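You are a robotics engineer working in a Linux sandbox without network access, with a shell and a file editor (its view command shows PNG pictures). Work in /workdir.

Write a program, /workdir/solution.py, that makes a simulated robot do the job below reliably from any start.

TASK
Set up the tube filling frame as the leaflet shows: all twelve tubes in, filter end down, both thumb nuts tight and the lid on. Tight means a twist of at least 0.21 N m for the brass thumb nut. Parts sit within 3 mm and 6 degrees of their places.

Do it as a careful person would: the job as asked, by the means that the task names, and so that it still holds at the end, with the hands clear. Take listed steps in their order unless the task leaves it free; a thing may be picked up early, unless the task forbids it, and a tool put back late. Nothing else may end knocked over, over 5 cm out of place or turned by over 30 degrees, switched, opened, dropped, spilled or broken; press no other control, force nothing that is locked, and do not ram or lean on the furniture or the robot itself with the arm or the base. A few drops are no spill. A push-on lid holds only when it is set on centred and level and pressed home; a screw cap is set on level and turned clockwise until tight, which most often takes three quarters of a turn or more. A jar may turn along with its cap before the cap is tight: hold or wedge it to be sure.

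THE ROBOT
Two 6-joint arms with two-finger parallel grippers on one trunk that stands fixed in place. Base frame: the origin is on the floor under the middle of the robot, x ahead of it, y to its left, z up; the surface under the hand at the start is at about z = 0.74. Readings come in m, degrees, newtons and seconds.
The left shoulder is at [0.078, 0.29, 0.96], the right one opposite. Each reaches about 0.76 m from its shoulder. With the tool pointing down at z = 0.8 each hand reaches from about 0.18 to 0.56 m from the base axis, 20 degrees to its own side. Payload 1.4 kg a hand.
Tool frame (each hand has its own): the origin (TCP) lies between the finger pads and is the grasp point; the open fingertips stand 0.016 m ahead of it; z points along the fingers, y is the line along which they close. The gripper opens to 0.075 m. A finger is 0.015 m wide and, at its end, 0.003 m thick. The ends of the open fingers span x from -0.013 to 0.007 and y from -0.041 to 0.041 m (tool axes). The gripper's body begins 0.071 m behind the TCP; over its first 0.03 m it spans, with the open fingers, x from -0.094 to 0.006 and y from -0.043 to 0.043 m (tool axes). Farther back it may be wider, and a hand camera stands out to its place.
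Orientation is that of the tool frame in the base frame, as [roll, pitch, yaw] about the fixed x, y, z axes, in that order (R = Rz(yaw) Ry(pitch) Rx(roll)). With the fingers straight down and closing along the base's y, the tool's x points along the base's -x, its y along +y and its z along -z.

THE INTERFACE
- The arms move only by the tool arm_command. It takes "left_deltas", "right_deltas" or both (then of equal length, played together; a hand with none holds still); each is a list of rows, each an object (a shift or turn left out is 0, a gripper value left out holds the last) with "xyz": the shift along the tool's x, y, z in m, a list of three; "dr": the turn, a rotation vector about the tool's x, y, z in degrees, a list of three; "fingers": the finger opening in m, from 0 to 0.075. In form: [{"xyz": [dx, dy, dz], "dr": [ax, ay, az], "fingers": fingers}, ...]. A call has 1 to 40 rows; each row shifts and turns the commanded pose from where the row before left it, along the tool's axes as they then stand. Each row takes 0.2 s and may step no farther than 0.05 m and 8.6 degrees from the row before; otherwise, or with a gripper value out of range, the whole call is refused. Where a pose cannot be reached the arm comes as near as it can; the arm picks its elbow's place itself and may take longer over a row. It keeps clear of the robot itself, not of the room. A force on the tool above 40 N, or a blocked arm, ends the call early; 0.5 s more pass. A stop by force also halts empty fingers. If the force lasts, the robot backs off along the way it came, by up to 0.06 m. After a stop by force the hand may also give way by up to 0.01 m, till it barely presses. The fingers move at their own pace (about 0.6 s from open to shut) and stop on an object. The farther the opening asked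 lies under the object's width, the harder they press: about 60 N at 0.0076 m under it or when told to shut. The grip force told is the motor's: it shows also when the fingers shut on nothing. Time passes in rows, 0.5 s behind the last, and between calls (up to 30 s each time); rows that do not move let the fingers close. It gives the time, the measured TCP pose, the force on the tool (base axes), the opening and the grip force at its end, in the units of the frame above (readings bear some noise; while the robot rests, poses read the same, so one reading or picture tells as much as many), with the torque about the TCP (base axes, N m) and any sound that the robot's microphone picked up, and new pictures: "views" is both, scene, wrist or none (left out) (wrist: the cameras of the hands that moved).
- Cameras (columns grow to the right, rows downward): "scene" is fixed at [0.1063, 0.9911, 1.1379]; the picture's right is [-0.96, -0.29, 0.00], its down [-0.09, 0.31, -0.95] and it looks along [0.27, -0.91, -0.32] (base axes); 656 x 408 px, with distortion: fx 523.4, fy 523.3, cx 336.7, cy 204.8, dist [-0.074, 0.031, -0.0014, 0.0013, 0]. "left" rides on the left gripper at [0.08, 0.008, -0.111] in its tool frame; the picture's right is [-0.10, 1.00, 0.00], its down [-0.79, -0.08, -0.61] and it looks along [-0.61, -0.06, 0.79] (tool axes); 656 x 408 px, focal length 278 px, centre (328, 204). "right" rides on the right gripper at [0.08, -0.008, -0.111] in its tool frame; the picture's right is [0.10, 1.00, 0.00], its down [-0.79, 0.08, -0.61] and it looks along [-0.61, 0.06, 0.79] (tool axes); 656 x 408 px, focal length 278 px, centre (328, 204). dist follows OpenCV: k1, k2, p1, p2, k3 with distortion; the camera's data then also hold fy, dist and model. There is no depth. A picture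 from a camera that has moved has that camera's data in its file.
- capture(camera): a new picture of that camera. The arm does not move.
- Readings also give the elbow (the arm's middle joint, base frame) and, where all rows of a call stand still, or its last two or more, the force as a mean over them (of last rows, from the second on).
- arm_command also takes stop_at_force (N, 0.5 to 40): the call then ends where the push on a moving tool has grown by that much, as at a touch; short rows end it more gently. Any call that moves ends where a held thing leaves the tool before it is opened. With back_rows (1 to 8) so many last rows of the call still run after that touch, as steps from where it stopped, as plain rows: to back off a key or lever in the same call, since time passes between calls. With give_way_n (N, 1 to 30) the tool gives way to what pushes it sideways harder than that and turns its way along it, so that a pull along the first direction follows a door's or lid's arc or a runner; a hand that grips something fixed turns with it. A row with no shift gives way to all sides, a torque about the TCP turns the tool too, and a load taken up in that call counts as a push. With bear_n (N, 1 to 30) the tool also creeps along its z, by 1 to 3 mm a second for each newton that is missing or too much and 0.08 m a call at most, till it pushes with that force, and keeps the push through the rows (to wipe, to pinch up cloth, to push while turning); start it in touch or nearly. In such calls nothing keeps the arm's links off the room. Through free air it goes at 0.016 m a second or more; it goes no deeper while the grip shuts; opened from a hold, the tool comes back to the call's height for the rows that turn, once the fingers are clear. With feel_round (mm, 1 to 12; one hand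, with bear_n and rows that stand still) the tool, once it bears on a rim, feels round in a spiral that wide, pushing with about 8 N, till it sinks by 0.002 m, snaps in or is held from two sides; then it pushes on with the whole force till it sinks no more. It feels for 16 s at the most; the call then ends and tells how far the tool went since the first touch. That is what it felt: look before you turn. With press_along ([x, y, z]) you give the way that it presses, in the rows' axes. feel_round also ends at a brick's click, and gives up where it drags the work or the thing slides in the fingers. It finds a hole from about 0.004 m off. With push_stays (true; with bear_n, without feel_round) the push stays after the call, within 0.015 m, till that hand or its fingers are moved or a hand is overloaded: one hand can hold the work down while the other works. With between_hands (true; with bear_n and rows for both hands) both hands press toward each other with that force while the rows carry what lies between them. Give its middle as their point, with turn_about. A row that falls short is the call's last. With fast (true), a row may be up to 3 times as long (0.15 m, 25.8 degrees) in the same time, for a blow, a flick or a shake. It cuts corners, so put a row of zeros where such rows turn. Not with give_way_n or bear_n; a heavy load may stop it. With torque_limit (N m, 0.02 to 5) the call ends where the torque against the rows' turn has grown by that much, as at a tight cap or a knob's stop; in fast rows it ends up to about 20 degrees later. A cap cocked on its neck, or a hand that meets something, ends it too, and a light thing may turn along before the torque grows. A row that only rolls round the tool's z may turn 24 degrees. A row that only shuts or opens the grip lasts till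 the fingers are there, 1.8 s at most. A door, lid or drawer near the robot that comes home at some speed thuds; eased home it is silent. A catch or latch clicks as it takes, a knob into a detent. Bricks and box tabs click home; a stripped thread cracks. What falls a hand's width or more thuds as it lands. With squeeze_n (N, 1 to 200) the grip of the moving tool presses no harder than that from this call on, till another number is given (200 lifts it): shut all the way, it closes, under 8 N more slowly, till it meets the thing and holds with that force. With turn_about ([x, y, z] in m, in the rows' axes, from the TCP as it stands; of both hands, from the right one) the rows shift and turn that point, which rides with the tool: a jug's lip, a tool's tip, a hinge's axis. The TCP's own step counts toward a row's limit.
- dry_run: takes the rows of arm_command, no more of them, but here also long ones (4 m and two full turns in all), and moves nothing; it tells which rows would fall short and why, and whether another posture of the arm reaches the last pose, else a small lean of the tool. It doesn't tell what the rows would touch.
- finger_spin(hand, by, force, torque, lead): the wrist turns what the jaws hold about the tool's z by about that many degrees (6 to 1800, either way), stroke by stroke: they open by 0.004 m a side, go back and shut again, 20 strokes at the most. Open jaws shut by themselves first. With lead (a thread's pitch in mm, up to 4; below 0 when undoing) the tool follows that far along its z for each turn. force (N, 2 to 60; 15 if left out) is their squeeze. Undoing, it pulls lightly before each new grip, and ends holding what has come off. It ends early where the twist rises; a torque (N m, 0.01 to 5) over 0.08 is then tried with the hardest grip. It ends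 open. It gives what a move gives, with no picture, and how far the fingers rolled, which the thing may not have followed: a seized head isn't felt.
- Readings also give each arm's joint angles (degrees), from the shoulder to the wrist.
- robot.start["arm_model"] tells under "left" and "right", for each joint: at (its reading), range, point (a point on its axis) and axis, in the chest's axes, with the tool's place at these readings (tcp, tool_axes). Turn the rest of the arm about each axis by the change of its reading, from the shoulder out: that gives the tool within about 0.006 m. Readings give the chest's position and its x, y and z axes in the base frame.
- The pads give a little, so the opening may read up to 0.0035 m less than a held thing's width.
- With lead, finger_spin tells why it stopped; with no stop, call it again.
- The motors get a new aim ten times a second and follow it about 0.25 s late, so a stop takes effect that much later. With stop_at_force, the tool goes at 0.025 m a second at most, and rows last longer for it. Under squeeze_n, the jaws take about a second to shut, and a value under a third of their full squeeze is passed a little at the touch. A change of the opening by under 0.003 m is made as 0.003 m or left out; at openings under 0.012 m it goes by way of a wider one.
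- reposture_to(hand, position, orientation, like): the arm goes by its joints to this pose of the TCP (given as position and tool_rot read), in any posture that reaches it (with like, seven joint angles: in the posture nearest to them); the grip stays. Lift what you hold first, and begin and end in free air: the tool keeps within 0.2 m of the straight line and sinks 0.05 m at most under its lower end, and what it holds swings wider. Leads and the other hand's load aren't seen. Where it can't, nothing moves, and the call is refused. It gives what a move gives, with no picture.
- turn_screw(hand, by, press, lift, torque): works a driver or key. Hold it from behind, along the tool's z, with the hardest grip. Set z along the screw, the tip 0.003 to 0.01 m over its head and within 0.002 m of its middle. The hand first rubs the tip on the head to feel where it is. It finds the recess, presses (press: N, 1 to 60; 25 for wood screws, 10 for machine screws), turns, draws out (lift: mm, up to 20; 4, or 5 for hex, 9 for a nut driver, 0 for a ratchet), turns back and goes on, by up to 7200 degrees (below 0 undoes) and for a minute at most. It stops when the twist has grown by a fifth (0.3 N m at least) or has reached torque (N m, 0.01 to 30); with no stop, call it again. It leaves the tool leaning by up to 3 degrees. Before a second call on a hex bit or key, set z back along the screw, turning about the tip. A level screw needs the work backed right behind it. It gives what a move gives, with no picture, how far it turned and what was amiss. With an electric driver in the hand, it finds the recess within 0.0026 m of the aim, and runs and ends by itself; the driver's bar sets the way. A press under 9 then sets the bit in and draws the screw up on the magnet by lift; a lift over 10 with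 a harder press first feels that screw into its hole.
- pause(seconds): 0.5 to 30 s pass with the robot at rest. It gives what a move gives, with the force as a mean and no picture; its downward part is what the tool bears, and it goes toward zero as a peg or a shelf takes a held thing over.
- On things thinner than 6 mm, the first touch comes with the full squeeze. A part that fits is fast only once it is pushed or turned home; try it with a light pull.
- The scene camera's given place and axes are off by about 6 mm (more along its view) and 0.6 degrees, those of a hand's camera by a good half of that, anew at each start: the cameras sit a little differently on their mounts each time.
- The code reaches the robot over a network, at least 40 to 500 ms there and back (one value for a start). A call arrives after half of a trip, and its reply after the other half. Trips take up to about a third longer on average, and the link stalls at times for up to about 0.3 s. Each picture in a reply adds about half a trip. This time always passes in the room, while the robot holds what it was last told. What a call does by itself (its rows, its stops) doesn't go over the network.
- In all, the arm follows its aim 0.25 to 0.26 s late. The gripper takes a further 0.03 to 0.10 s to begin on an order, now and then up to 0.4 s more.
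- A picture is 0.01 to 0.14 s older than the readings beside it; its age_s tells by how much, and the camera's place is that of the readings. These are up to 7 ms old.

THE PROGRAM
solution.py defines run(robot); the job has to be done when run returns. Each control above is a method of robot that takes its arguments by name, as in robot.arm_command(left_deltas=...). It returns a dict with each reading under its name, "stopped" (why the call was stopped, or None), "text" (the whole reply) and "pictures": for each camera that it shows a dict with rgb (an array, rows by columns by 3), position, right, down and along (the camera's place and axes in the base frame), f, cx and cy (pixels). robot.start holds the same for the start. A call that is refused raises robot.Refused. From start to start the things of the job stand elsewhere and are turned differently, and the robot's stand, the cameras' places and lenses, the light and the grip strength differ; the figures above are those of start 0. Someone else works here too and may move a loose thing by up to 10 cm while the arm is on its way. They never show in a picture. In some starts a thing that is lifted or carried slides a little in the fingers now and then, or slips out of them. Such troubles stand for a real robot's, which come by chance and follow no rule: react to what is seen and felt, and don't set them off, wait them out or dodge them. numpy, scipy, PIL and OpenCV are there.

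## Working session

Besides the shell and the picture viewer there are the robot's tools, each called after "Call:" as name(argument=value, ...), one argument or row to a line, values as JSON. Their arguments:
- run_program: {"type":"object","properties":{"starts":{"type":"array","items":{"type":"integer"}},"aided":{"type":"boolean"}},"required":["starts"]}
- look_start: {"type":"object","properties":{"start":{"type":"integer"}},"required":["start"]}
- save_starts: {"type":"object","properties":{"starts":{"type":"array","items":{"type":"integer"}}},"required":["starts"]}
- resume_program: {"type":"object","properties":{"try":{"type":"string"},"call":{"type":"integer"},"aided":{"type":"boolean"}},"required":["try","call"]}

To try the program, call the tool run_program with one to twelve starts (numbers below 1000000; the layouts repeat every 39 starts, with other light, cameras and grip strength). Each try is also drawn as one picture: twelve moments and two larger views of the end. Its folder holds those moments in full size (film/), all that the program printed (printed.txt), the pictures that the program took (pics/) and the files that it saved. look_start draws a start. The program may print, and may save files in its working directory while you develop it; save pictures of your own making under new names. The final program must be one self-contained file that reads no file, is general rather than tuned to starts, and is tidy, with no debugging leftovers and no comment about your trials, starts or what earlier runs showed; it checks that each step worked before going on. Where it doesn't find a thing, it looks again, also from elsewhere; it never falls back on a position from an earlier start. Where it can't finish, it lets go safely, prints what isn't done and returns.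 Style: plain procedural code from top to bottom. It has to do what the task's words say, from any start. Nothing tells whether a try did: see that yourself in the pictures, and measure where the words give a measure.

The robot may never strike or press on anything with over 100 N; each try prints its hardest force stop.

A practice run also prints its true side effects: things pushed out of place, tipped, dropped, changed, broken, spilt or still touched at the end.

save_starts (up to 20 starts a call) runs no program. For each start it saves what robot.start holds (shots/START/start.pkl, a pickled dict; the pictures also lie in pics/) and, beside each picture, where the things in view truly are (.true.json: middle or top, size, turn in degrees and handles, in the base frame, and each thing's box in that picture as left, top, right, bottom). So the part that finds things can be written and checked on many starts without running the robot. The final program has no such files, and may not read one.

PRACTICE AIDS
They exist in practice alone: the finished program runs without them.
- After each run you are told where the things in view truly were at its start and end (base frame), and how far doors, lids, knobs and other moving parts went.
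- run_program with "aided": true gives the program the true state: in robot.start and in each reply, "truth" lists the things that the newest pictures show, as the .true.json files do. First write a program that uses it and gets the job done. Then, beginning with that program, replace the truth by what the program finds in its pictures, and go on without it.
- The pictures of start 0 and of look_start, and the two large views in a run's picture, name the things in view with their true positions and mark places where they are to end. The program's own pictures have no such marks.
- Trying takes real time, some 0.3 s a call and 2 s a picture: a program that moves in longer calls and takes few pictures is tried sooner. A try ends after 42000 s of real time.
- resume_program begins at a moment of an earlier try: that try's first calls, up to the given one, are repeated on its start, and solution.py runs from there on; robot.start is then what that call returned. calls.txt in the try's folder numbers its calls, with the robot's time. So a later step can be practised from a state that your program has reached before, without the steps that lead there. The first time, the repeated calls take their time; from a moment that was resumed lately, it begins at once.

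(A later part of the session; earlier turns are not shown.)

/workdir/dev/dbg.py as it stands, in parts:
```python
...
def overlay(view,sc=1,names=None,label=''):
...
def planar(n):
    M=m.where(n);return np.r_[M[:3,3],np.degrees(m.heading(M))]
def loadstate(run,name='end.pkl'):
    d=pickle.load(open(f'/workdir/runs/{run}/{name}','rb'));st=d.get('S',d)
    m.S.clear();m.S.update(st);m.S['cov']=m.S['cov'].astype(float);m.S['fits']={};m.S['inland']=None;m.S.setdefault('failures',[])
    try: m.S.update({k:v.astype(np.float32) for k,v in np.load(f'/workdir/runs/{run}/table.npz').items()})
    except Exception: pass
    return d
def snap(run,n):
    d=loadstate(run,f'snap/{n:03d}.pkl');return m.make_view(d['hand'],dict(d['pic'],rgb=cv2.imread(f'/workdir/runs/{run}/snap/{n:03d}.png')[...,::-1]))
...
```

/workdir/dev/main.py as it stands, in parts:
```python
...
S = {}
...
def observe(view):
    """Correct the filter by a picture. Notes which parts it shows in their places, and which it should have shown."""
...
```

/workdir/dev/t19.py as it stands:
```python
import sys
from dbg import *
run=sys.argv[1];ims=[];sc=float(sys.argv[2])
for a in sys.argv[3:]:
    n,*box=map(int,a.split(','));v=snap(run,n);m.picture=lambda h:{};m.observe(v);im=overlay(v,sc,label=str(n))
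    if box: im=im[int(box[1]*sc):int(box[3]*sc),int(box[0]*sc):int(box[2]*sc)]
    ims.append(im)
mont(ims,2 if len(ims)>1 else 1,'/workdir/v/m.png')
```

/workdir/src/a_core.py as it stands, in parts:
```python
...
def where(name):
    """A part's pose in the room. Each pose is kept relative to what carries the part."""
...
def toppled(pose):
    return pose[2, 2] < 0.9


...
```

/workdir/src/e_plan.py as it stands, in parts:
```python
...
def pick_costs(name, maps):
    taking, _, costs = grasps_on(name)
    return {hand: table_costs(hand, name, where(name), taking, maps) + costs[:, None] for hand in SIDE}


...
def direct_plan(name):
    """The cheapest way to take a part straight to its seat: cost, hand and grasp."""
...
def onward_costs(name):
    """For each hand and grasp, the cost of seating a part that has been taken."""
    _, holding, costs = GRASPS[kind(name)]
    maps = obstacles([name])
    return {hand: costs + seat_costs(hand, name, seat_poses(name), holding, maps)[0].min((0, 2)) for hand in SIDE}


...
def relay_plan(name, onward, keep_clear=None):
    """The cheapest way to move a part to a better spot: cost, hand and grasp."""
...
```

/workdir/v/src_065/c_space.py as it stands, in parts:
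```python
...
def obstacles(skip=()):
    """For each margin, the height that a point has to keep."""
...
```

```bash
cd /workdir/runs; grep -n "DROP lid" 066_start1287/trace.txt; awk '/pick .* lid/{f=1} f' 066_start1287/trace.txt | head -60 | cut -c1-200
```

```text
490:c458 p205 t1208   DROP lid [372.  61. 191.]
499:c467 p208 t1224   DROP lid [378.  39. 191.]
c450 p203 t1182   pick right lid (<3,1,30>,<3,1,30>)
c451 p204 t1185     see r 8 bad: nut1 pad 
c453 p204 t1190    grip right lid
c454 p204 t1194     = None open 18.9 grip 16.6 F [-1.0, -0.2, 2.2] T [0.02, -0.09, 0.0]
c456 p205 t1198     see r 8 bad: nut1  held lid ok [ 381.9 -162.8   87.8]
c458 p205 t1208   DROP lid [372.  61. 191.]
c459 p205 t1209   PRINT Trying again: the right arm can't reach there
c459 p205 t1209   recover
c461 p205 t1212   put_in_frame right lid
c462 p206 t1214     see r 12 bad: lid t5  held lid BAD [377.7  47.8 196.9]
c464 p208 t1218     see l 6 bad: lid nut2 tray  held lid BAD [378.   47.7 197.2]
c464 p208 t1218    RAISE the lid doesn't sit in the hand as it should
c464 p208 t1218   PRINT Trying again: the lid doesn't sit in the hand as i
c464 p208 t1218   recover
c467 p208 t1224   DROP lid [378.  39. 191.]
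c470 p208 t1231   PRINT Trying again: injected slip
c470 p208 t1231   recover
c470 p208 t1231    forget lid
c472 p208 t1233   search lid
c472 p208 t1233    confirm lid
c473 p209 t1236      see r 15 bad: lid 
c474 p210 t1240      see r 12 bad: lid rack t1 t2 t3 t5 t9 
c474 p210 t1240     forget lid
c474 p210 t1240    confirm lid
c475 p211 t1242      see r 16 bad: lid t5 
c476 p212 t1245      see r 16 bad: lid pad t4 
c476 p212 t1245     forget lid
c477 p213 t1248     see r 7 bad: t1 t3 tray 
c478 p214 t1250     see r 8 bad: tray 
c478 p214 t1250    detect (,) lid [376.5  36. ] 170
c478 p214 t1250     = 0
c479 p215 t1254     see r 14 bad: nut1 nut2 tray 
c479 p215 t1254    detect (,,) lid [376.5  36. ] 170
c479 p215 t1254     = 0
c480 p216 t1257     see r 8 bad: nut2 
c480 p216 t1257    detect (,,,) lid [376.5  36. ] 220
c480 p216 t1257     = 0
c481 p217 t1261     see r 10 bad: nut1 t10 
c481 p217 t1261    detect (,,,) lid [376.5  36. ] 280
c481 p217 t1261     = 0
c482 p218 t1264     see r 9 bad: nut2 
c482 p218 t1264    detect (,,,) lid [376.5  36. ] 360
c482 p218 t1264     = 0
c483 p219 t1268     see r 9 bad:  
c483 p219 t1268    detect (,,,) lid [376.5  36. ] 760
c483 p219 t1268     = 0
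c484 p220 t1270     see r 9 bad:  
c484 p220 t1270    detect (,,,) lid [376.5  36. ] 760
c484 p220 t1270     = 0
c485 p221 t1274     see l 15 bad:  
c485 p221 t1274    detect (,,,) lid [376.5  36. ] 760
c485 p221 t1274     = 0
c486 p222 t1277     see r 11 bad: tray 
c486 p222 t1277    detect (,,,) lid [376.5  36. ] 760
c486 p222 t1277     = 0
c487 p223 t1280     see l 10 bad:  
c487 p223 t1280    detect (,,,) lid [376.5  36. ] 760
c487 p223 t1280     = 0
c488 p224 t1285     see l 13 bad: nut1 t1 tray 
c488 p224 t1285    detect (,,,) lid [376.5  36. ] 760
```

```bash
cd /workdir; grep -n "^def " src/b_see.py src/c_space.py src/e_plan.py | cut -c1-150; sed -n '/^def trial_poses/,$p' src/b_see.py
```

```text
src/b_see.py:14:def corners(low, high):
src/b_see.py:18:def hand_pieces(hand, opening):
src/b_see.py:27:def arm_balls(hand, angles):
src/b_see.py:35:def ramp(values, low, high):
src/b_see.py:39:def wood_tone(view, tones):
src/b_see.py:53:def colour_maps(view):
src/b_see.py:69:def project(view, points):
src/b_see.py:74:def robot_mask(view):
src/b_see.py:92:def make_view(hand, picture):
src/b_see.py:101:def note_camera(view):
src/b_see.py:105:def pixel_index(view, pixels):
src/b_see.py:110:def edge_table(part):
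src/b_see.py:144:def face_table(part):
src/b_see.py:159:def occluders(camera):
src/b_see.py:171:def hidden(blockers, points, owners):
src/b_see.py:180:def edge_rows(name, eye):
src/b_see.py:214:def outline(view, name, pose, blockers):
src/b_see.py:233:def sample(image, pixels):
src/b_see.py:238:def find_edges(view, line, reach):
src/b_see.py:259:def relative(view, name):
src/b_see.py:266:def coarse_step(view, lines, pose, covariance):
src/b_see.py:291:def match(view, name, pose, covariance, step, blockers, reaches):
src/b_see.py:313:def fitting_share(line, fitting):
src/b_see.py:321:def fit(view, name, needed=0.6, search=False):
src/b_see.py:351:def shrink(cross, covariance, information):
src/b_see.py:356:def revisit(view):
src/b_see.py:362:def solve_afresh(views, prior, play):
src/b_see.py:387:def remember():
src/b_see.py:391:def probes(solid):
src/b_see.py:403:def tube_probes(places, gaps):
src/b_see.py:408:def known_pixels(view, skip):
src/b_see.py:423:def colour_score(views, masks, tries, colour, inside, around, wood_share=0.0):
src/b_see.py:439:def candidates(views, name, solid, near, radius):
src/b_see.py:482:def trial_poses(views, name, near, radius, fallen):
src/b_see.py:502:def trial_share(views, name):
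src/b_see.py:514:def detect(views, name, near=(520, 50), radius=720, fallen=False):
src/c_space.py:12:def cells(points):
src/c_space.py:17:def distance_from(mask):
src/c_space.py:21:def lattice(low, high, spacing):
src/c_space.py:28:def solid_points(solid):
src/c_space.py:43:def hand_points(hand, opening):
src/c_space.py:48:def part_points(name):
src/c_space.py:54:def carrier(name):
src/c_space.py:59:def part_heights(names):
src/c_space.py:68:def standing(skip=()):
src/c_space.py:72:def with_robot(heights):
src/c_space.py:77:def map_table(views):
src/c_space.py:99:def obstacles(skip=()):
src/c_space.py:109:def balls(hand, angles):
src/c_space.py:114:def tool_poses(hand, angles):
src/c_space.py:118:def angles_now(hand):
src/c_space.py:122:def crowding(hand, angles, points, maps, level):
src/c_space.py:137:def arm_gap(hand, angles):
src/c_space.py:146:def line(start, end, step=3 * DEG):
src/c_space.py:150:def straight(hand, start, end):
src/c_space.py:157:def way_out(hand, pose, points, maps, level):
src/c_space.py:176:def connect(hand, start, end, points, maps, level):
src/c_space.py:208:def load_points(hand, opening):
src/c_space.py:214:def escape(hand):
src/c_space.py:229:def ways(hand, poses, opening):
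src/c_space.py:238:def above(hand, pose, opening):
src/c_space.py:245:def route(hand, goal, opening):
src/e_plan.py:20:def gripping(x, lowest, yaw, tilt, lean=0):
src/e_plan.py:27:def grasp_table(part):
src/e_plan.py:63:def grasps_on(name):
src/e_plan.py:68:def symmetries(name):
src/e_plan.py:72:def spun(name, poses, grasps):
src/e_plan.py:77:def pose_costs(hand, poses, opening=0, maps=None):
src/e_plan.py:92:def table_costs(hand, name, poses, grasps, maps=None):
src/e_plan.py:99:def seat_costs(hand, name, seats, grasps, maps):
src/e_plan.py:109:def free_seats(name):
src/e_plan.py:120:def seat_poses(name):
src/e_plan.py:128:def seated(name):
src/e_plan.py:132:def nearer_hand(name):
src/e_plan.py:136:def in_batches(rate, items):
src/e_plan.py:141:def best(costs):
src/e_plan.py:145:def pick_costs(name, maps):
src/e_plan.py:150:def grasp_poses(name, grasp, spin):
src/e_plan.py:155:def holds_on(name):
src/e_plan.py:161:def direct_plan(name):
src/e_plan.py:170:def grasp_costs(name):
src/e_plan.py:174:def onward_costs(name):
src/e_plan.py:181:def outline_points(name, spacing=18):
src/e_plan.py:186:def table_spots(name, lying, keep_clear):
src/e_plan.py:201:def stage_plan(name, holds, onward, keep_clear=None, lying=False):
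src/e_plan.py:234:def relay_plan(name, onward, keep_clear=None):
src/e_plan.py:247:def pinch_plan(name):
src/e_plan.py:267:def station_costs(poses):
src/e_plan.py:291:def tow_poses(name):
src/e_plan.py:302:def tow_hold(name, start, end, maps):
src/e_plan.py:317:def tow_step(name, states, posts, ways):
src/e_plan.py:330:def tow_plan(name, goal_costs, proven):
src/e_plan.py:384:def tow_ends(post, path):
src/e_plan.py:388:def tow_cost(name, post, path, maps):
src/e_plan.py:397:def first_sound_plan(name, plans, loose, proven):
src/e_plan.py:418:def fetch_plan(name):
src/e_plan.py:435:def swept(name, moves, margin):
src/e_plan.py:443:def reach_to(name):
src/e_plan.py:447:def lane_to(name):
def trial_poses(views, name, near, radius, fallen):
    """Where a part may be, upright first.

    Once it has left the fingers, a tube may also be in the rack, and a tube, nut or sleeve may have toppled.
    Of a sleeve, the end toward the robot then counts as the top.
    """
    poses = candidates(views, name, SOLIDS[kind(name)][0], near, radius)
    if fallen and name in TUBES:
        lying = candidates(views, name, ("box", PAPER, 0, 0, 35, 4, 0, 6), near, radius)
        return (poses + [pose @ shift(0, 0, 6) for pose in poses]
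                + [pose @ turn(2, yaw) @ RESTS["tube"][0] for pose in lying for yaw in (0, np.pi)])
    if fallen and name in NUTS:
        return poses + [pose @ turn(2, yaw * DEG) @ rest for rest in RESTS["nut"][::-1]
                        for yaw in range(0, 360, 30 if rest[0, 3] else 360) for pose in poses]
    if fallen and name in SLEEVES:
        return poses + [pose @ turn(2, np.pi * (pose[0, 0] < 0)) @ RESTS["sleeve"][0]
                        for pose in candidates(views, name, ("box", BLACK, 0, 0, 35, 11, 0, 15), near, radius)]
    return poses


def trial_share(views, name):
    """Fit a part and what it carries to pictures. The rack would also fit a hole aside, but for its last two tubes."""
    shares = {member: [] for member in family(name)[::-1]}
    for view in views:
        if len(views) > 1:
            revisit(view)
        for member, found in shares.items():
            found += [share for share in [fit(view, member)] if share is not None]
    worst = sorted(np.mean(found) for member, found in shares.items() if found and member in TUBES)[:2]
    return min(np.mean(sum(shares.values(), []) or [0]), 0.35 + np.mean(worst) if worst and name == "rack" else 1)


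def detect(views, name, near=(520, 50), radius=720, fallen=False):
    """Search pictures for a part on the table, and take it into the filter."""
    best = (0, remember())
    if name == "rack" and name not in S["pose"]:
        set_pose(name, None, flat(-2000, 0), on_table(1, 1))
        for tube, (x, y) in zip(TUBES, RACK_HOLES):
            set_pose(tube, name, where(name) @ shift(x, y, 6), spread((0.3, 0.3, 1), 0.3))
    prepared = remember()
    for pose in trial_poses(views, name, near, radius, fallen):
        lying = toppled(pose)
        if lying and best[0] > 0.85:
            break
        set_pose(name, None, pose, on_table(12 if lying else 3, 6 if len(views) == 1 else 4))
        share = trial_share(sorted(views, key=lambda view: length(view["camera"][:3, 3] - pose[:3, 3])), name)
        share -= 0.05 * lying
        if share > max(best[0], 0.7 if name == "rack" else 0.78 if len(views) == 1 else 0.55):
            best = (share, remember())
        S.update({key: value.copy() for key, value in prepared.items()})
    S.update(best[1])
    return best[0]
```

```bash
cd /workdir/dev; export PYTHONPATH=.:$PYTHONPATH; python3 t19.py 066_start1287 1 209 210 211 212 2>&1 | tail -5
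```

```text
(no output)
```

View /workdir/v/m.png

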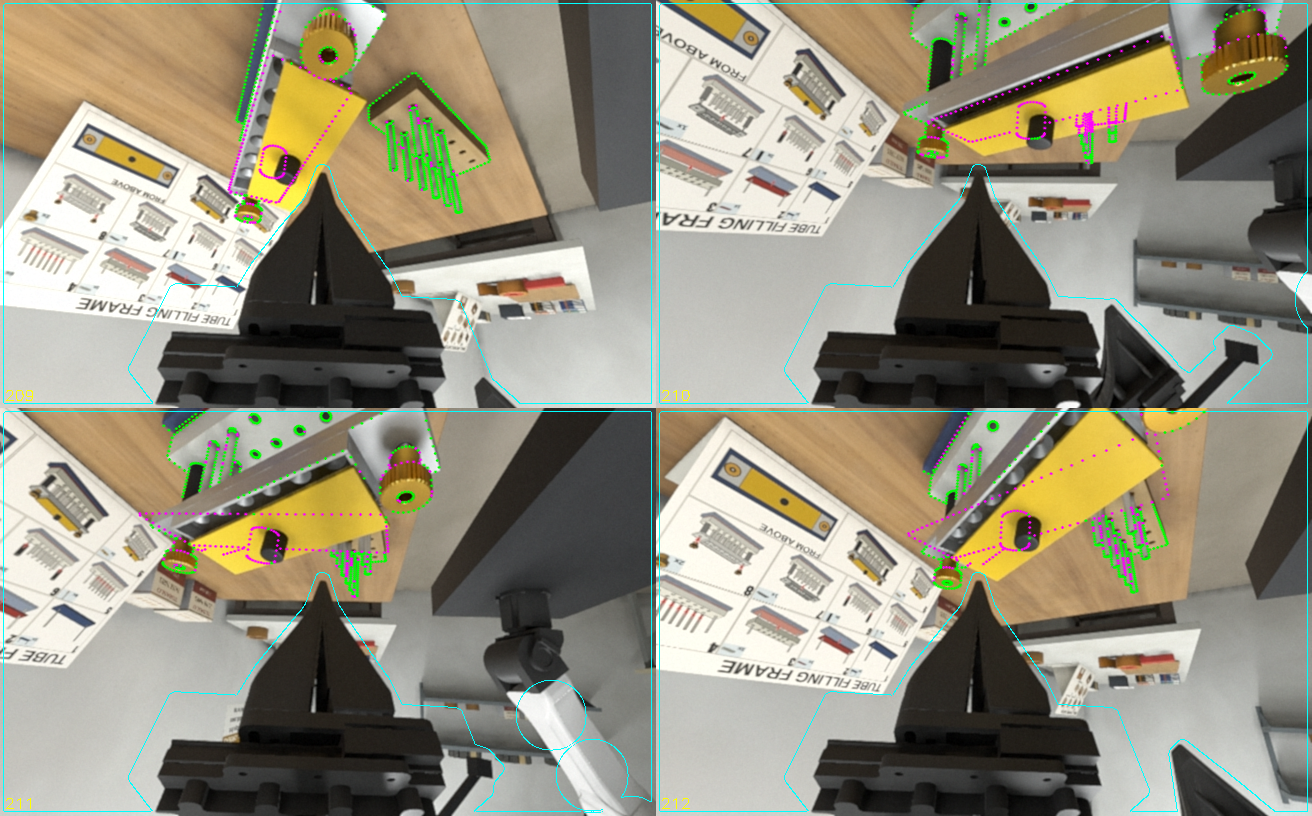

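```bash
cd /workdir; sed -n 386,481p src/b_see.py; sed -n 1,160p src/e_plan.py
```

```text
def remember():
    return {key: S[key].copy() for key in ("arms", "cov", "pose", "parent", "fits")}


def probes(solid):
    """Points on a solid's colour, and points round it (x, y, outward x and y, near and far height)."""
    _, colour, _, _, half_x, half_y, bottom, top = solid
    xs, ys = (np.linspace(-1, 1, 2 + int(h / 12)) * max(0.62 * h, h - 6) if h > 5 else [0] for h in (half_x, half_y))
    inside = [(x, y, top - 1) for x in xs for y in ys]
    if top - bottom > 40:
        inside += [(0, 0, z) for z in np.linspace(5, top - 12, 6)]
    around = [(x, k * (half_y + 7), 0, k, 0, top) for x in xs for k in (-1, 1)]
    around += [(k * (half_x + 7), y, k, 0, 0, top) for y in ys for k in (-1, 1)]
    return colour, np.array(inside), np.array(around)


def tube_probes(places, gaps):
    return (PALE, np.array([(x, y, z) for x, y in places for z in (45, 70, 98)]),
            np.array([(x, y, 0, 0, 60, 60) for x, y in gaps]))


def known_pixels(view, skip):
    """The pixels that the robot or parts other than these hide."""
    mask = view["mask"].astype(np.uint8)
    to_camera = inverse(true_camera(view)[0])
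    for name in S["pose"]:
        for _, _, x, y, half_x, half_y, bottom, top in SOLIDS[kind(name)] if name not in skip else ():
            box = corners((x - half_x, y - half_y, bottom), (x + half_x, y + half_y, top))
            box = apply(to_camera @ where(name), box)
            if box[:, 2].min() > 20:
                hull = cv2.convexHull(project(view, box).round().astype(np.int32))
                cv2.fillConvexPoly(mask, hull, 1)
                cv2.polylines(mask, [hull], True, 1, 2)
    return mask > 0


def colour_score(views, masks, tries, colour, inside, around, wood_share=0.0):
    """How well parts at these places (x, y, yaw) agree with the colours of the pictures."""
    poses, sums = flat(*tries.T).astype(np.float32), np.zeros((4, len(tries)))
    backs = inverse(poses)
    for view, mask in zip(views, masks):
        seen_from = inverse(view["camera"]).astype(np.float32) @ poses
        facing = ((apply(backs, view["camera"][:3, 3])[:, None, :2] - around[:, :2]) * around[:, 2:4]).sum(2) > 0
        ring = np.dstack([np.tile(around[:, :2], (len(tries), 1, 1)), np.where(facing, around[:, 4], around[:, 5])])
        on, off = (pixel_index(view, project(view, apply(seen_from, points))) for points in (inside, ring))
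        clear = (1 - view["maps"][colour][off]) * (1 - wood_share + wood_share * view["maps"][WOOD][off])
        weight = np.minimum(1, 400 / length(seen_from[:, :3, 3])) ** 3
        sums += weight * np.array([(view["maps"][colour][on] * ~mask[on]).mean(1), (~mask[on]).mean(1),
                                   (clear * ~mask[off]).mean(1), (~mask[off]).mean(1)])
    return sums[0] / (sums[1] + 0.4 * np.maximum(1 - sums[1], 0.3)) * (sums[2] + 0.06) / (sums[3] + 0.1)


def candidates(views, name, solid, near, radius):
    """Likely poses of a part of this shape on the table by its colour, best first. The rack is known by its tubes."""
    if name == "rack" and not children(name):
        return []
    if name == "rack":
        places = np.array([S["pose"][tube][:2, 3] for tube in children(name)])
        pattern = tube_probes(places, [(x, y) for x in (-112, -96, -64, -32, 0, 32, 64, 96, 112) for y in (-18, 18)])
    else:
        pattern = probes(solid) + (0.6,)
    masks, spots = [known_pixels(view, family(name)) for view in views], []
    for view, mask in zip(views, masks):
        camera, (rows, columns) = view["camera"], np.nonzero((view["maps"][pattern[0]] > 0.6) & ~mask)
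        rays = np.c_[(np.c_[columns, rows] - view["centre"]) / view["focal"], np.ones(len(rows))] @ camera[:3, :3].T
        hits = camera[:2, 3] + rays[:, :2] * (camera[2, 3] - pattern[1][:, 2].mean()) / np.maximum(-rays[:, 2:], 1e-3)
        spots.append(hits[(length(hits - near) < radius) & (length(hits - camera[:2, 3]) < 2.2 * camera[2, 3])])
    spots = np.vstack(spots)
    if S["inland"] is not None:
        spots = spots[S["inland"][cells(spots)] > (0 if name == "rack" else -35)]
    spots = np.unique((spots / 4).round() @ (1, 1j)) * 4
    if len(spots) < 4:
        return []
    random = S["random"]
    spots = np.c_[spots.real, spots.imag, np.zeros(len(spots))]
    if name == "rack":
        single = tube_probes([(0, 0)], [(-11, 0), (11, 0), (0, -11), (0, 11)])
        spots = spots[np.argsort(-colour_score(views, masks, spots, *single))[:80]]
    tries = spots[random.integers(len(spots), size=8000)] + random.uniform(-np.pi, np.pi, (8000, 1)) * (0, 0, 1)
    if name == "rack":
        tries[:, :2] = (flat(*tries.T) @ shift(*-places[random.integers(len(places), size=8000)].T))[:, :2, 3]
    for width in (12, 8, 5, 3, 2, 1, 0):
        score = colour_score(views, masks, tries, *pattern)
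        order, best = np.argsort(-score), []
        while len(order) and len(best) < 8:
            best.append(order[0])
            order = order[length(tries[order, :2] - tries[order[0], :2]) > 25]
        result = [flat(*tries[i]) for i in best if score[i] > max(0.35, 0.8 * score.max())]
        noise = random.normal(size=(60 * len(best), 3)) * (width, width, width / 70)
        tries = np.r_[tries[best], np.repeat(tries[best], 60, 0) + noise]
    if name == "rack" and result:
        result[1:1] = [result[0] @ shift(x) for x in (-32, 32, -64, 64)]
    return result[:7 if name == "rack" else 3]


# ---------------------------------------------------------------- grasps and seats

IMPOSSIBLE = 20
WIDTH = {"base": 8, "pad": 56, "block": 56, "tray": 56, "tube": 8, "sleeve": 22, "nut": 28.5, "lid": 20}
OPENING = {"base": 32, "pad": 75, "block": 75, "tray": 75, "tube": 22, "sleeve": 40, "nut": 46, "lid": 40}
# what a part rests on in the frame, at which places and height, and how far it goes down to get there
SEATS = {
    "pad": ("base", [(0, 0)], 16, POST_TOP - 16),
    "block": ("base", [(0, 0)], 24, POST_TOP - 24),
    "tube": ("block", BLOCK_HOLES, 0, 30),
    "sleeve": ("base", [(x, 0) for x in POSTS], 54, POST_TOP - 54),
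    "tray": ("base", [(0, 0)], 125, POST_TOP - 125),
    "nut": ("base", [(x, 0) for x in POSTS], 141, POST_TOP - 141),
    "lid": ("tray", [(0, 0)], 17.5, 6),
}
YAWS = np.arange(0, 360, 15)
PINCH_OPENING = 29


def gripping(x, lowest, yaw, tilt, lean=0):
    """A tool pose with the pads about a point this far ahead of a part's middle, and the lower tip at this height."""
    pose = pointing(0, 0, 0, 0, tilt, lean)
    tips = apply(pose, corners((-5, -39, 16), (7, 39, 16)))
    return turn(2, yaw * DEG) @ shift(x - 6 * pose[0, 2], -6 * pose[1, 2], lowest - tips[:, 2].min()) @ pose


def grasp_table(part):
    """The tool's poses on a part as it takes it and as it then holds it, and what each grasp costs.

    The shallow grasps on a toppled part leave the hand room to lean over the table.
    """
    tilts = (-8, 0, 9, 18, 27, 36, 44)
    across = [(side * t, side, np.sin(t * DEG), abs(np.cos(t * DEG)))
              for t in (32, 40, 48, 56, 66, 78, 90, 103, 116, 128.5, 135, 143) for side in (1, -1)]
    on_nut = [(-2.5, 15.5, 0, t, 0, abs(t - 10) / 25) for t in (0, 10, 20, 30, 40, 49, 56)]
    on_nut += [(-2.5 * np.sign(t), 14, 0, t, 0, 2 + abs(t) / 25) for t in (-70, -55, -42, -30, 64, 76)]
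    rows = {
        "tube": [(0, 72, 0, t, 0, abs(t - 16) / 20) for t in (10, 16, 23, 30, 36, 42, 47)],
        "toppled tube": [(side * (2 - 10 * sin - 6 * cos), 70, 0, t, 0, abs(abs(t) - 45) / 40)
                         for t, side, sin, cos in across],
        "sleeve": [(-3, np.clip(1.3 * t, 38, 52), 0, t, 0, abs(t - 20) / 30) for t in (0, 10, 20, 30, 40, 50, 58, 68)]
        + [(4, 6 - 0.75 * t, 0, t, 0, 3) for t in (-66, -57, -48, -40)],
        "toppled sleeve": [(side * (depth - 10 * sin - 6 * cos), 33, 0, t, 0, (8 - depth) / 1.5 + abs(t - 55) / 80)
                           for t, side, sin, cos in across for depth in (8, 3, -2)],
        "nut": on_nut,
        "toppled nut": on_nut + [(side * (depth - 10 * sin), 19 - 6 * sin, 0, t, 0, 6 - depth / 2)
                                 for t, side, sin, _ in across for depth in (2, -2)],
        "lid": [(-2, 12.5, yaw, t, 0, t / 40) for yaw in YAWS[:12] for t in (0, 15, 30, 42, 53)]
        + [(-2, 20, yaw, t, 0, 6 + t / 40) for yaw in YAWS[:12:2] for t in (0, 22, 42)],
        "pad": [(x, 1.5, 0, t, 0, abs(t) / 40 + abs(x) / 70) for x in (2, -30, -58) for t in tilts],
        "block": [(x, 6 - abs(lean) / 4, 0, t, lean, abs(t) / 40 + abs(x) / 30 + abs(lean) / 8)
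                  for x in (2, -25) for t in tilts for lean in (0, -8, 8, -15, 15)],
        "tray": [(x, 2.5, 0, t, lean, abs(t) / 40 + abs(x) / 30 + abs(lean) / 6)
                 for x in (0, -35) for t in tilts for lean in (0, -9, 9)],
    }[part]
    taking = np.array([gripping(*row[:5]) for row in rows])
    return taking, taking @ turn(0, -np.array(rows)[:, 4] * DEG), np.array(rows)[:, 5]


GRASPS = {part: grasp_table(part) for part in [*SEATS, *("toppled " + part for part in RESTS)]}


def grasps_on(name):
    """The grasps for a part as it now stands or lies."""
    return GRASPS["toppled " + kind(name) if kind(name) in RESTS and toppled(where(name)) else kind(name)]


def symmetries(name):
    return turn(2, (YAWS if kind(name) in ("tube", "sleeve", "nut") else np.array([0, 180])) * DEG)


def spun(name, poses, grasps):
    """Tool poses for part poses, by grasp and by the turns that leave the part the same."""
    return poses[..., None, None, :, :] @ (symmetries(name) @ grasps[:, None])


def pose_costs(hand, poses, opening=0, maps=None):
    """What tool poses cost for being near the joints' limits, postures that have failed, and things in the maps."""
    angles = true_joints(hand, poses)
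    room = joint_room(hand, angles) / DEG
    costs = np.where(room > 0, 1.5 * ramp(room, 16, 0) ** 2, IMPOSSIBLE - room / 4)
    costs += 0.15 * abs(angles[..., 4:]).sum(-1) + 1.5 * (room > 0) * ramp(angles[..., 2], 48 * DEG, 32 * DEG) ** 2
    for failed_hand, posture in S["failures"][1:]:
        costs += 2 * (failed_hand == hand) * ramp(length(angles - posture), 25 * DEG, 10 * DEG)
    if maps is not None and (room > 0).any():
        points = hand_points(hand, opening)
        touching, near = (crowding(hand, angles[room > 0], points, maps, level) for level in (0, 1))
        costs[room > 0] += IMPOSSIBLE * (touching > 0) + np.minimum(near / 60, 2)
    return costs


def table_costs(hand, name, poses, grasps, maps=None):
    """The cost of taking a part from, or setting it on, these poses; by pose, grasp and turn."""
    tools = spun(name, poses, grasps)
    lifted = shift(0, 0, 30 if kind(name) == "tube" else 15) @ tools
    return np.maximum(pose_costs(hand, tools, OPENING[kind(name)], maps), pose_costs(hand, lifted))


def seat_costs(hand, name, seats, grasps, maps):
    """The cost of seating a part, by seat, grasp and turn, and how far above its seat it has to be let go."""
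    tools, depth = spun(name, seats, grasps), SEATS[kind(name)][3]
    sliding = kind(name) in ("pad", "block", "sleeve")
    drops = np.arange(0, 61, 6) if sliding else np.array([8 * (name in TUBES)])
    costs = np.array([pose_costs(hand, shift(0, 0, drop) @ tools, OPENING[kind(name)], maps) + drop / 25
                      for drop in drops])
    return costs.min(0) + pose_costs(hand, shift(0, 0, depth + 10) @ tools), drops[costs.argmin(0)]


def free_seats(name):
    """The places in the frame that are still open to a part. For a tube, those farthest from the hand come first."""
    support, places, height, _ = SEATS[kind(name)]
    taken = [S["pose"][other][:2, 3] for other in children(support) if kind(other) == kind(name) and other != name]
    seats = np.array([shift(x, y, height) for x, y in places if all(length(spot - (x, y)) > 10 for spot in taken)])
    if kind(name) == "tube":
        distances = length((where(support) @ seats)[:, :3, 3] - SHOULDER[nearer_hand("rack")][:3, 3])
        return seats[[distances.argmax()]]
    return seats


def seat_poses(name):
    """The free seats in the room, also where the part below isn't in the frame yet."""
    support = SEATS[kind(name)][0]
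    if support == "base" or seated(support):
        return where(support) @ free_seats(name)
    return where("base") @ shift(0, 0, SEATS[support][2]) @ free_seats(name)


def seated(name):
    return S["parent"].get(name) == SEATS[kind(name)][0]


def nearer_hand(name):
    return "left" if where(name)[1, 3] > 0 else "right"


def in_batches(rate, items):
    """Rate many items a few at a time, which spares memory."""
    return np.concatenate([rate(items[i:i + 200]) for i in range(0, len(items), 200)])


def best(costs):
    return np.unravel_index(costs.argmin(), costs.shape)


def pick_costs(name, maps):
    taking, _, costs = grasps_on(name)
    return {hand: table_costs(hand, name, where(name), taking, maps) + costs[:, None] for hand in SIDE}


def grasp_poses(name, grasp, spin):
    """The tool's pose on a part as it takes it and as it then holds it."""
    return [symmetries(name)[spin] @ poses[grasp] for poses in grasps_on(name)[:2]]


def holds_on(name):
    """The tool's pose on a held part as it is and as it was meant to be, and whether these are nearly the same."""
    holds = np.array([inverse(S["pose"][name]), S["hold"][name]])
    return holds, (abs(to_step(inverse(holds[1]) @ holds[0])) < spread(6, 7)).all()
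```

```bash
cd /workdir/dev; export PYTHONPATH=.:$PYTHONPATH; cat > t140.py <<'E'
from dbg import *
run='066_start1290'
v=snap(run,189);m.picture=lambda h:{};m.observe(v)
cv2.imwrite('/workdir/v/m.png',overlay(v,2))
print(m.where('lid'),m.S['parent']['lid'],m.where('tray'),m.where('nut 1')[:3,3],m.where('nut 2')[:3,3],sep='\n')
print('toppled',m.toppled(m.where('lid')))
maps=m.obstacles(['lid'])
for mp in (None,maps):
    c=m.pick_costs('lid',mp)
    for h in c: print(h,c[h].min(),np.sort(c[h].ravel())[:8])
print(m.direct_plan('lid')[:2]);print(m.relay_plan('lid',m.onward_costs('lid'))[:2])
E
python3 t140.py; sed -n 160,246p ../src/e_plan.py; sed -n 59,135p ../src/c_space.py
```

```text
[[  0.72  -0.69  -0.1  434.56]
 [  0.68   0.73  -0.1  101.79]
 [  0.14   0.     0.99 164.33]
 [  0.     0.     0.     1.  ]]
None
[[  0.67  -0.75   0.   410.65]
 [  0.75   0.67   0.    59.66]
 [ -0.     0.     1.   126.27]
 [  0.     0.     0.     1.  ]]
[335.98 -23.93 142.92]
[484.95 143.15 142.93]
toppled False
left 0.4345482162049976 [0.43 0.48 0.51 0.53 0.53 0.56 0.58 0.59]
right 0.7657816902011316 [0.77 0.79 0.83 0.85 0.88 0.91 0.94 1.06]
left 0.4345482162049976 [0.43 0.48 0.51 0.53 0.53 0.56 0.58 0.59]
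right 0.7657816902011316 [0.77 0.79 0.83 0.85 0.88 0.91 0.94 1.06]
(np.float64(43.95900031479955), 'left')
(inf, None)

def direct_plan(name):
    """The cheapest way to take a part straight to its seat: cost, hand and grasp."""
    maps, holding, plans = obstacles(), grasps_on(name)[1], []
    for hand, picks in pick_costs(name, maps).items():
        costs = picks + seat_costs(hand, name, seat_poses(name), holding, maps)[0].min((0, 2))[:, None]
        plans.append((costs.min(), hand, grasp_poses(name, *best(costs))))
    return min(plans, key=lambda plan: plan[0])


def grasp_costs(name):
    return {hand: GRASPS[kind(name)][2] for hand in SIDE}


def onward_costs(name):
    """For each hand and grasp, the cost of seating a part that has been taken."""
    _, holding, costs = GRASPS[kind(name)]
    maps = obstacles([name])
    return {hand: costs + seat_costs(hand, name, seat_poses(name), holding, maps)[0].min((0, 2)) for hand in SIDE}


def outline_points(name, spacing=18):
    _, _, _, _, half_x, half_y, _, _ = SOLIDS[kind(name)][0]
    return lattice((-half_x, -half_y, 0), (half_x, half_y, 0), spacing)


def table_spots(name, lying, keep_clear):
    """Free poses for a part on the table, and what they cost for being cramped, near the edge or far to go."""
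    blocked = (part_heights(standing([name])) > 0) | (S["ground"] > 0)
    room, long = distance_from(blocked if keep_clear is None else blocked | keep_clear), len(symmetries(name)) == 2
    yaws = YAWS[::2] if lying else np.arange(0, 180, 10) if long else np.zeros(1)
    spots = flat(*np.meshgrid(np.arange(200, 720, 18), np.arange(-600, 720, 24), yaws * DEG)).reshape(-1, 4, 4)
    if lying:
        spots = spots @ RESTS[kind(name)][0]
    index = cells(apply(spots, part_points(name)[::11] if lying else outline_points(name)))
    gaps, inland = room[index].min(1), S["inland"][index].min(1) - 40 * lying
    costs = 2 * ramp(gaps, 65, 15) ** 2 + 2 * ramp(inland, 30, -10) ** 2
    costs = costs + length(spots[:, :2, 3] - where(name)[:2, 3]) / 600
    return (each[(gaps > 16) & (inland > (-10 if long else 12))] for each in (spots, costs))


def stage_plan(name, holds, onward, keep_clear=None, lying=False):
    """The best spot on the table to set a part on: cost, hand, number of the hold, and the part's pose there.

    For each hand, holds gives the tool's poses on the held part and their costs.
    A tube, sleeve or nut that can't be stood up from these is laid where a better hold can be had.
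    """
    taking, maps = GRASPS[kind(name)][0], obstacles([name])
    spots, extra = table_spots(name, lying, keep_clear)

    def rate(chosen, maps):
        sets = [(hand, table_costs(hand, name, spots[chosen], poses, maps) + costs[:, None])
                for hand, (poses, costs) in holds.items() if len(poses)]
        takes = [(table_costs(hand, name, spots[chosen], taking[costs <= costs.min() + 4], maps).min(2)
                  + costs[costs <= costs.min() + 4]).min(1) for hand, costs in onward.items()]
        return sets, extra[chosen] + np.min([costs.min((1, 2)) for _, costs in sets], 0) + 0.5 * np.min(takes, 0)

    plans = [(np.inf, None, None, None)]
    if not len(spots) or not any(len(poses) for poses, _ in holds.values()):
        return plans[0]
    totals = in_batches(lambda chosen: rate(chosen, None)[1], np.arange(len(spots)))
    for spot in np.argsort(totals)[:150]:
        if totals[spot] + 0.5 > min(plan[0] for plan in plans):
            break
        sets, total = rate([spot], maps)
        hand, costs = min(sets, key=lambda each: each[1].min())
        if costs.min() < IMPOSSIBLE:
            _, hold, spin = best(costs)
            plans.append((total[0], hand, hold, spots[spot] @ symmetries(name)[spin]))
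    if len(plans) == 1 and kind(name) in RESTS and not lying:
        return stage_plan(name, holds, grasp_costs(name), keep_clear, True)
    return min(plans, key=lambda plan: plan[0])


def relay_plan(name, onward, keep_clear=None):
    """The cheapest way to move a part to a better spot: cost, hand and grasp."""
    holding, picks = grasps_on(name)[1], pick_costs(name, obstacles())
    usable = {hand: np.argsort(costs.min(1))[:min(8, (costs.min(1) < IMPOSSIBLE).sum())]
              for hand, costs in picks.items()}
    holds = {hand: (holding[grasps], picks[hand].min(1)[grasps]) for hand, grasps in usable.items()}
    cost, hand, hold, _ = stage_plan(name, holds, onward, keep_clear)
    if hand is None:
        return cost, None, None
    grasp = usable[hand][hold]
    return cost, hand, grasp_poses(name, grasp, picks[hand][grasp].argmin())


def part_heights(names):
    heights = np.zeros(GRID_SHAPE, np.float32)
    shapes = [apply(where(name), points) for name in names for points in PART_POINTS[kind(name)]]
    for points in sorted(shapes, key=lambda shape: shape[:, 2].max()):
        hull = cv2.convexHull(((points[:, :2] - GRID_CORNER)[:, ::-1] * 16 / CELL).round().astype(np.int32))
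        cv2.fillConvexPoly(heights, hull, float(points[:, 2].max()), shift=4)
    return heights


def standing(skip=()):
    return [name for name in S["pose"] if carrier(name) is None and name not in skip]


def with_robot(heights):
    x, y = GRID[..., 0], GRID[..., 1]
    return np.where(x > 170, heights, np.where((x < 100) & (abs(y) < 70), 900, 150)).astype(np.float32)


def map_table(views):
    """Find the bare table by its wood. What stands behind it is taken to be tall, the more so the farther back.

    The strips that the parts themselves hide count as bare.
    """
    votes, chances = np.zeros((2,) + GRID_SHAPE)
    for view in views:
        points = apply(inverse(view["camera"]), GRID)
        index = pixel_index(view, project(view, points))
        seen = (points[..., 2] > 50) & (length(points) < 2.8 * view["camera"][2, 3]) & ~known_pixels(view, ())[index]
        votes += seen & (view["maps"][WOOD][index] > 0.6)
        chances += seen
    wood = (votes > 0.3 * chances) | (distance_from(part_heights(standing()) > 0) < np.where(chances, 12, 40))
    wood = distance_from(distance_from(distance_from(wood) > 3) > 12) < 9
    contours = cv2.findContours(wood.astype(np.uint8), cv2.RETR_EXTERNAL, cv2.CHAIN_APPROX_NONE)[0]
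    bare = cv2.fillPoly(np.zeros(GRID_SHAPE, np.uint8), [max(contours, key=cv2.contourArea)], 1) > 0
    behind = ~bare & (bare.cumsum(0) > 0)
    aside = ~bare.any(0)
    heights = np.where(behind, np.minimum(100 + 2.5 * distance_from(~behind), 300), 110 * aside)
    S.update(ground=with_robot(heights), inland=distance_from(~bare) - distance_from(bare))


def obstacles(skip=()):
    """For each margin, the height that a point has to keep."""
    heights, maps, reached = np.maximum(S["ground"], part_heights(standing(skip))), [], 0
    disc = np.hypot(*np.indices((5, 5)) - 2) < 2.3
    for sideways, upward in MARGINS:
        heights, reached = cv2.dilate(heights, disc.astype(np.uint8), iterations=(sideways - reached) // 4), sideways
        maps.append(np.maximum(heights, SMALL_PARTS_TOP * (sideways == 24)) + upward)
    return maps


def balls(hand, angles):
    centres = [arm_balls(hand, angles), apply(link_frames(hand, angles)[6], HAND_BALLS[:, :3])]
    return apply(stand_error(hand), np.concatenate(centres, -2))


def tool_poses(hand, angles):
    return stand_error(hand) @ link_frames(hand, angles)[6]


def angles_now(hand):
    return true_joints(hand, tool(hand))


def crowding(hand, angles, points, maps, level):
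    """For rows of joint angles, how many of these tool points and of the arm's balls come too near to things.

    The wrist also has to stay ahead of the shoulder's axis, where the arm would change its posture.
    """
    places = apply(tool_poses(hand, angles).astype(np.float32), points)
    centres = balls(hand, angles)[:, :len(ARM_BALLS)]
    lower, wide = np.where((points[:, 2] < -10) & (level == 0), 4, 0), 12 * (level == 2)
    at_shoulder = (length(places[..., :2] - SHOULDER[hand][:2, 3]) < 95 + wide) & (places[..., 2] < 290 + wide)
    wrists = (link_frames(hand, angles)[4] - SHOULDER[hand])[:, :2, 3]
    folded = wrists[:, 0] * np.cos(angles[:, 0]) + wrists[:, 1] * np.sin(angles[:, 0]) < 70 + wide
    return ((at_shoulder | (places[..., 2] - lower < maps[level][cells(places)])).sum(1)
            + (centres[..., 2] < maps[3][cells(centres)]).sum(1) + folded)
```

View /workdir/v/m.png

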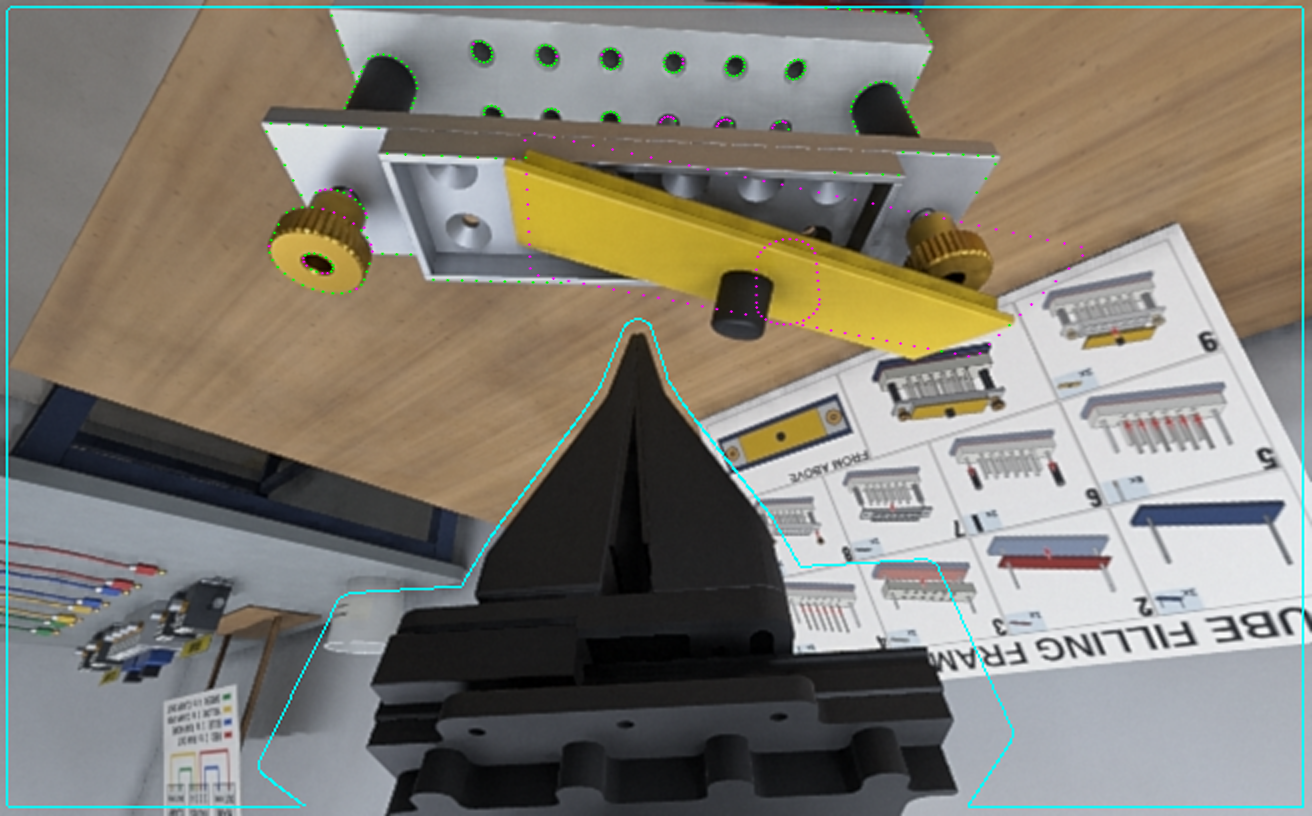

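```bash
cd /workdir/dev; export PYTHONPATH=.:$PYTHONPATH; grep -n "pick_costs" ../src/*.py; cat > t141.py <<'E'
from dbg import *
run='066_start1290'
v=snap(run,189)
print('before',m.where('lid'))
m.picture=lambda h:{}
for k in range(6):
    v=snap(run,189);m.S['random']=np.random.default_rng(k);m.observe(v);print(k,v['shares']['lid'],'lid' in v['shown'],planar('lid'),m.S['doubted'])
loadstate(run);print('end',m.where('lid'))
E
python3 t141.py; sed -n 266,350p ../src/b_see.py; ls ../runs/066_start1290; cat harness.py | sed -n 1,200p | grep -n "bad" 
```

```text
../src/e_plan.py:145:def pick_costs(name, maps):
../src/e_plan.py:164:    for hand, picks in pick_costs(name, maps).items():
../src/e_plan.py:236:    holding, picks = grasps_on(name)[1], pick_costs(name, obstacles())
../src/e_plan.py:338:             and min(costs.min() for costs in pick_costs(other, maps).values()) < IMPOSSIBLE]
before [[  0.72  -0.69  -0.1  434.56]
 [  0.68   0.73  -0.1  101.79]
 [  0.14   0.     0.99 164.33]
 [  0.     0.     0.     1.  ]]
0 0.5 False [434.56 101.79 164.33  43.33] set()
1 0.5 False [434.56 101.79 164.33  43.33] set()
2 0.5 False [434.56 101.79 164.33  43.33] set()
3 0.5 False [434.56 101.79 164.33  43.33] set()
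4 0.5 False [434.56 101.79 164.33  43.33] set()
5 0.5 False [434.56 101.79 164.33  43.33] set()
end [[  0.77  -0.63   0.1  436.08]
 [  0.61   0.68  -0.41  89.04]
 [  0.19   0.37   0.91 159.41]
 [  0.     0.     0.     1.  ]]
def coarse_step(view, lines, pose, covariance):
    """The likely shift of a part that lays its outlines best on its colours."""
    line = {key: np.concatenate([each[key] for each in lines]) for key in ("points", "normals", "colour")}
    chosen = np.flatnonzero(line["colour"] != ANY)
    chosen = chosen[::max(1, len(chosen) // 110)]
    if len(chosen) < 6:
        return np.zeros(6)
    points, normals, colour = (line[key][chosen] for key in ("points", "normals", "colour"))
    local = apply(inverse(pose), points)
    motions = np.array([np.cross(axis, local) for axis in np.eye(3)] + [axis + 0 * local for axis in np.eye(3)])
    values, vectors = np.linalg.eigh(covariance)
    factor = vectors * np.sqrt(np.maximum(values, 0))
    motions = (factor.T @ (motions @ pose[:3, :3].T).reshape(6, -1)).astype(np.float32)
    random = np.random.default_rng(0)
    tries = np.r_[np.zeros((1, 6)), random.normal(size=(1500, 6)) * 1.2]
    for width in (0.5, 0.35, 0.22, 0.14, 0.09, 0.05, 0.03):
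        pixels = project(view, points + (tries.astype(np.float32) @ motions).reshape(len(tries), -1, 3))
        inside, outside = (view["maps"][(colour, *pixel_index(view, pixels + k * normals))] for k in (-1.6, 1.6))
        score = np.where(colour == LIGHT, 0.3 + 1.5 * (inside - outside), inside * (1 - 0.7 * outside))
        score = np.where(view["mask"][pixel_index(view, pixels)], 0.35, score).mean(1) - 0.004 * (tries ** 2).sum(1)
        best = tries[np.argsort(-score)[:12]]
        tries = np.r_[best, np.repeat(best, 25, 0) + random.normal(size=(300, 6)) * width]
    return factor @ best[0]


def match(view, name, pose, covariance, step, blockers, reaches):
    """Lay a part's edges on those in the picture. Gives its shift, what that tells, and the share that fits."""
    for reach in reaches:
        line = outline(view, name, pose @ to_pose(step), blockers)
        if line["weight"].sum() < 5:
            return step, None, 0.0
        offsets, found = find_edges(view, line, reach)
        found &= (line["colour"] != ANY) | (reach < 5)
        slopes, errors, start = line["slopes"], offsets, step
        members = line["edge"] == np.unique(line["edge"])[:, None]
        firmness = 1 / (0.2 ** 2 + (0.15 * line["scale"].mean()) ** 2)
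        for tolerance in (reach / 2, reach / 3, reach / 4):
            weights = found * line["weight"] / 0.4 ** 2 / (1 + (errors / tolerance) ** 2) ** 2
            sums = (members * weights) @ slopes
            weighted = slopes.T * weights - (sums.T / (members @ weights + firmness)) @ (members * weights)
            information = weighted @ slopes
            step = covariance @ np.linalg.solve(np.eye(6) + information @ covariance,
                                                weighted @ (offsets + slopes @ start))
            errors = offsets - slopes @ (step - start)
    return step, information, fitting_share(line, found & (abs(errors) < 1.0))


def fitting_share(line, fitting):
    """The share of a part's edges that fit; low also where those fail that hold it against one way of sliding."""
    weights = line["weight"] * np.where(line["colour"] == ANY, 0.5, 1)
    slopes = line["slopes"][:, 2:5] * (1 / 80, 1, 1) / line["scale"][:, None]
    kept, whole = (2 * np.eye(3) + (slopes.T * each) @ slopes for each in (weights * fitting, weights))
    return min(weights @ fitting / weights.sum(), 1.6 * np.linalg.eigvals(np.linalg.solve(whole, kept)).real.min())


def fit(view, name, needed=0.6, search=False):
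    """Correct the filter by one part in one picture. Gives the share of its edges that fit, None if it is hidden."""
    camera = true_camera(view)[0]
    pose, jacobian = relative(view, name)
    covariance = jacobian @ S["cov"] @ jacobian.T
    blockers = occluders(camera)
    line = outline(view, name, pose, blockers)
    view["weights"][name] = line["weight"].sum()
    if view["weights"][name] < 7:
        return None
    step, reaches = np.zeros(6), (3.5, 2.5, 2)
    if name in SIDE:
        reaches = (18, 12, 7, 4, 2.5)
    elif search or np.percentile(((line["slopes"] @ covariance) * line["slopes"]).sum(1), 80) > 1.6 ** 2:
        lines = [outline(view, each, inverse(camera) @ where(each), blockers) for each in family(name)]
        step, reaches = coarse_step(view, lines, pose, covariance), (6, 5, 4, 3, 2)
        blockers = occluders(camera @ pose @ inverse(pose @ to_pose(step)))
    step, information, share = match(view, name, pose, covariance, step, blockers, reaches)
    precision = np.linalg.inv(covariance + 1e-12 * np.eye(6))
    if share < needed or step @ precision @ step > 40:
        return min(share, needed - 0.01)
    cross = S["cov"] @ jacobian.T
    shrink(cross, covariance, information)
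    goal = pose @ to_pose(step)
    for _ in range(1 if length(step[3:]) < 2 else 3):
        correct(cross @ precision @ to_step(inverse(relative(view, name)[0]) @ goal))
    S["fits"][id(view), name] = (goal, information, precision @ step)
    return share


__pycache__
calls.txt
ck
end.pkl
film
film.png
log.pkl
main_used.py
pics
printed.txt
snap
solution.py
table.npz
trace.txt
60:        bad=set(m.S['pose'])-v['shown']-v['hidden'];held=''
64:        trace(' see',v['hand'][0],len(v['shown']),'bad:',sh(bad),held);return r
```

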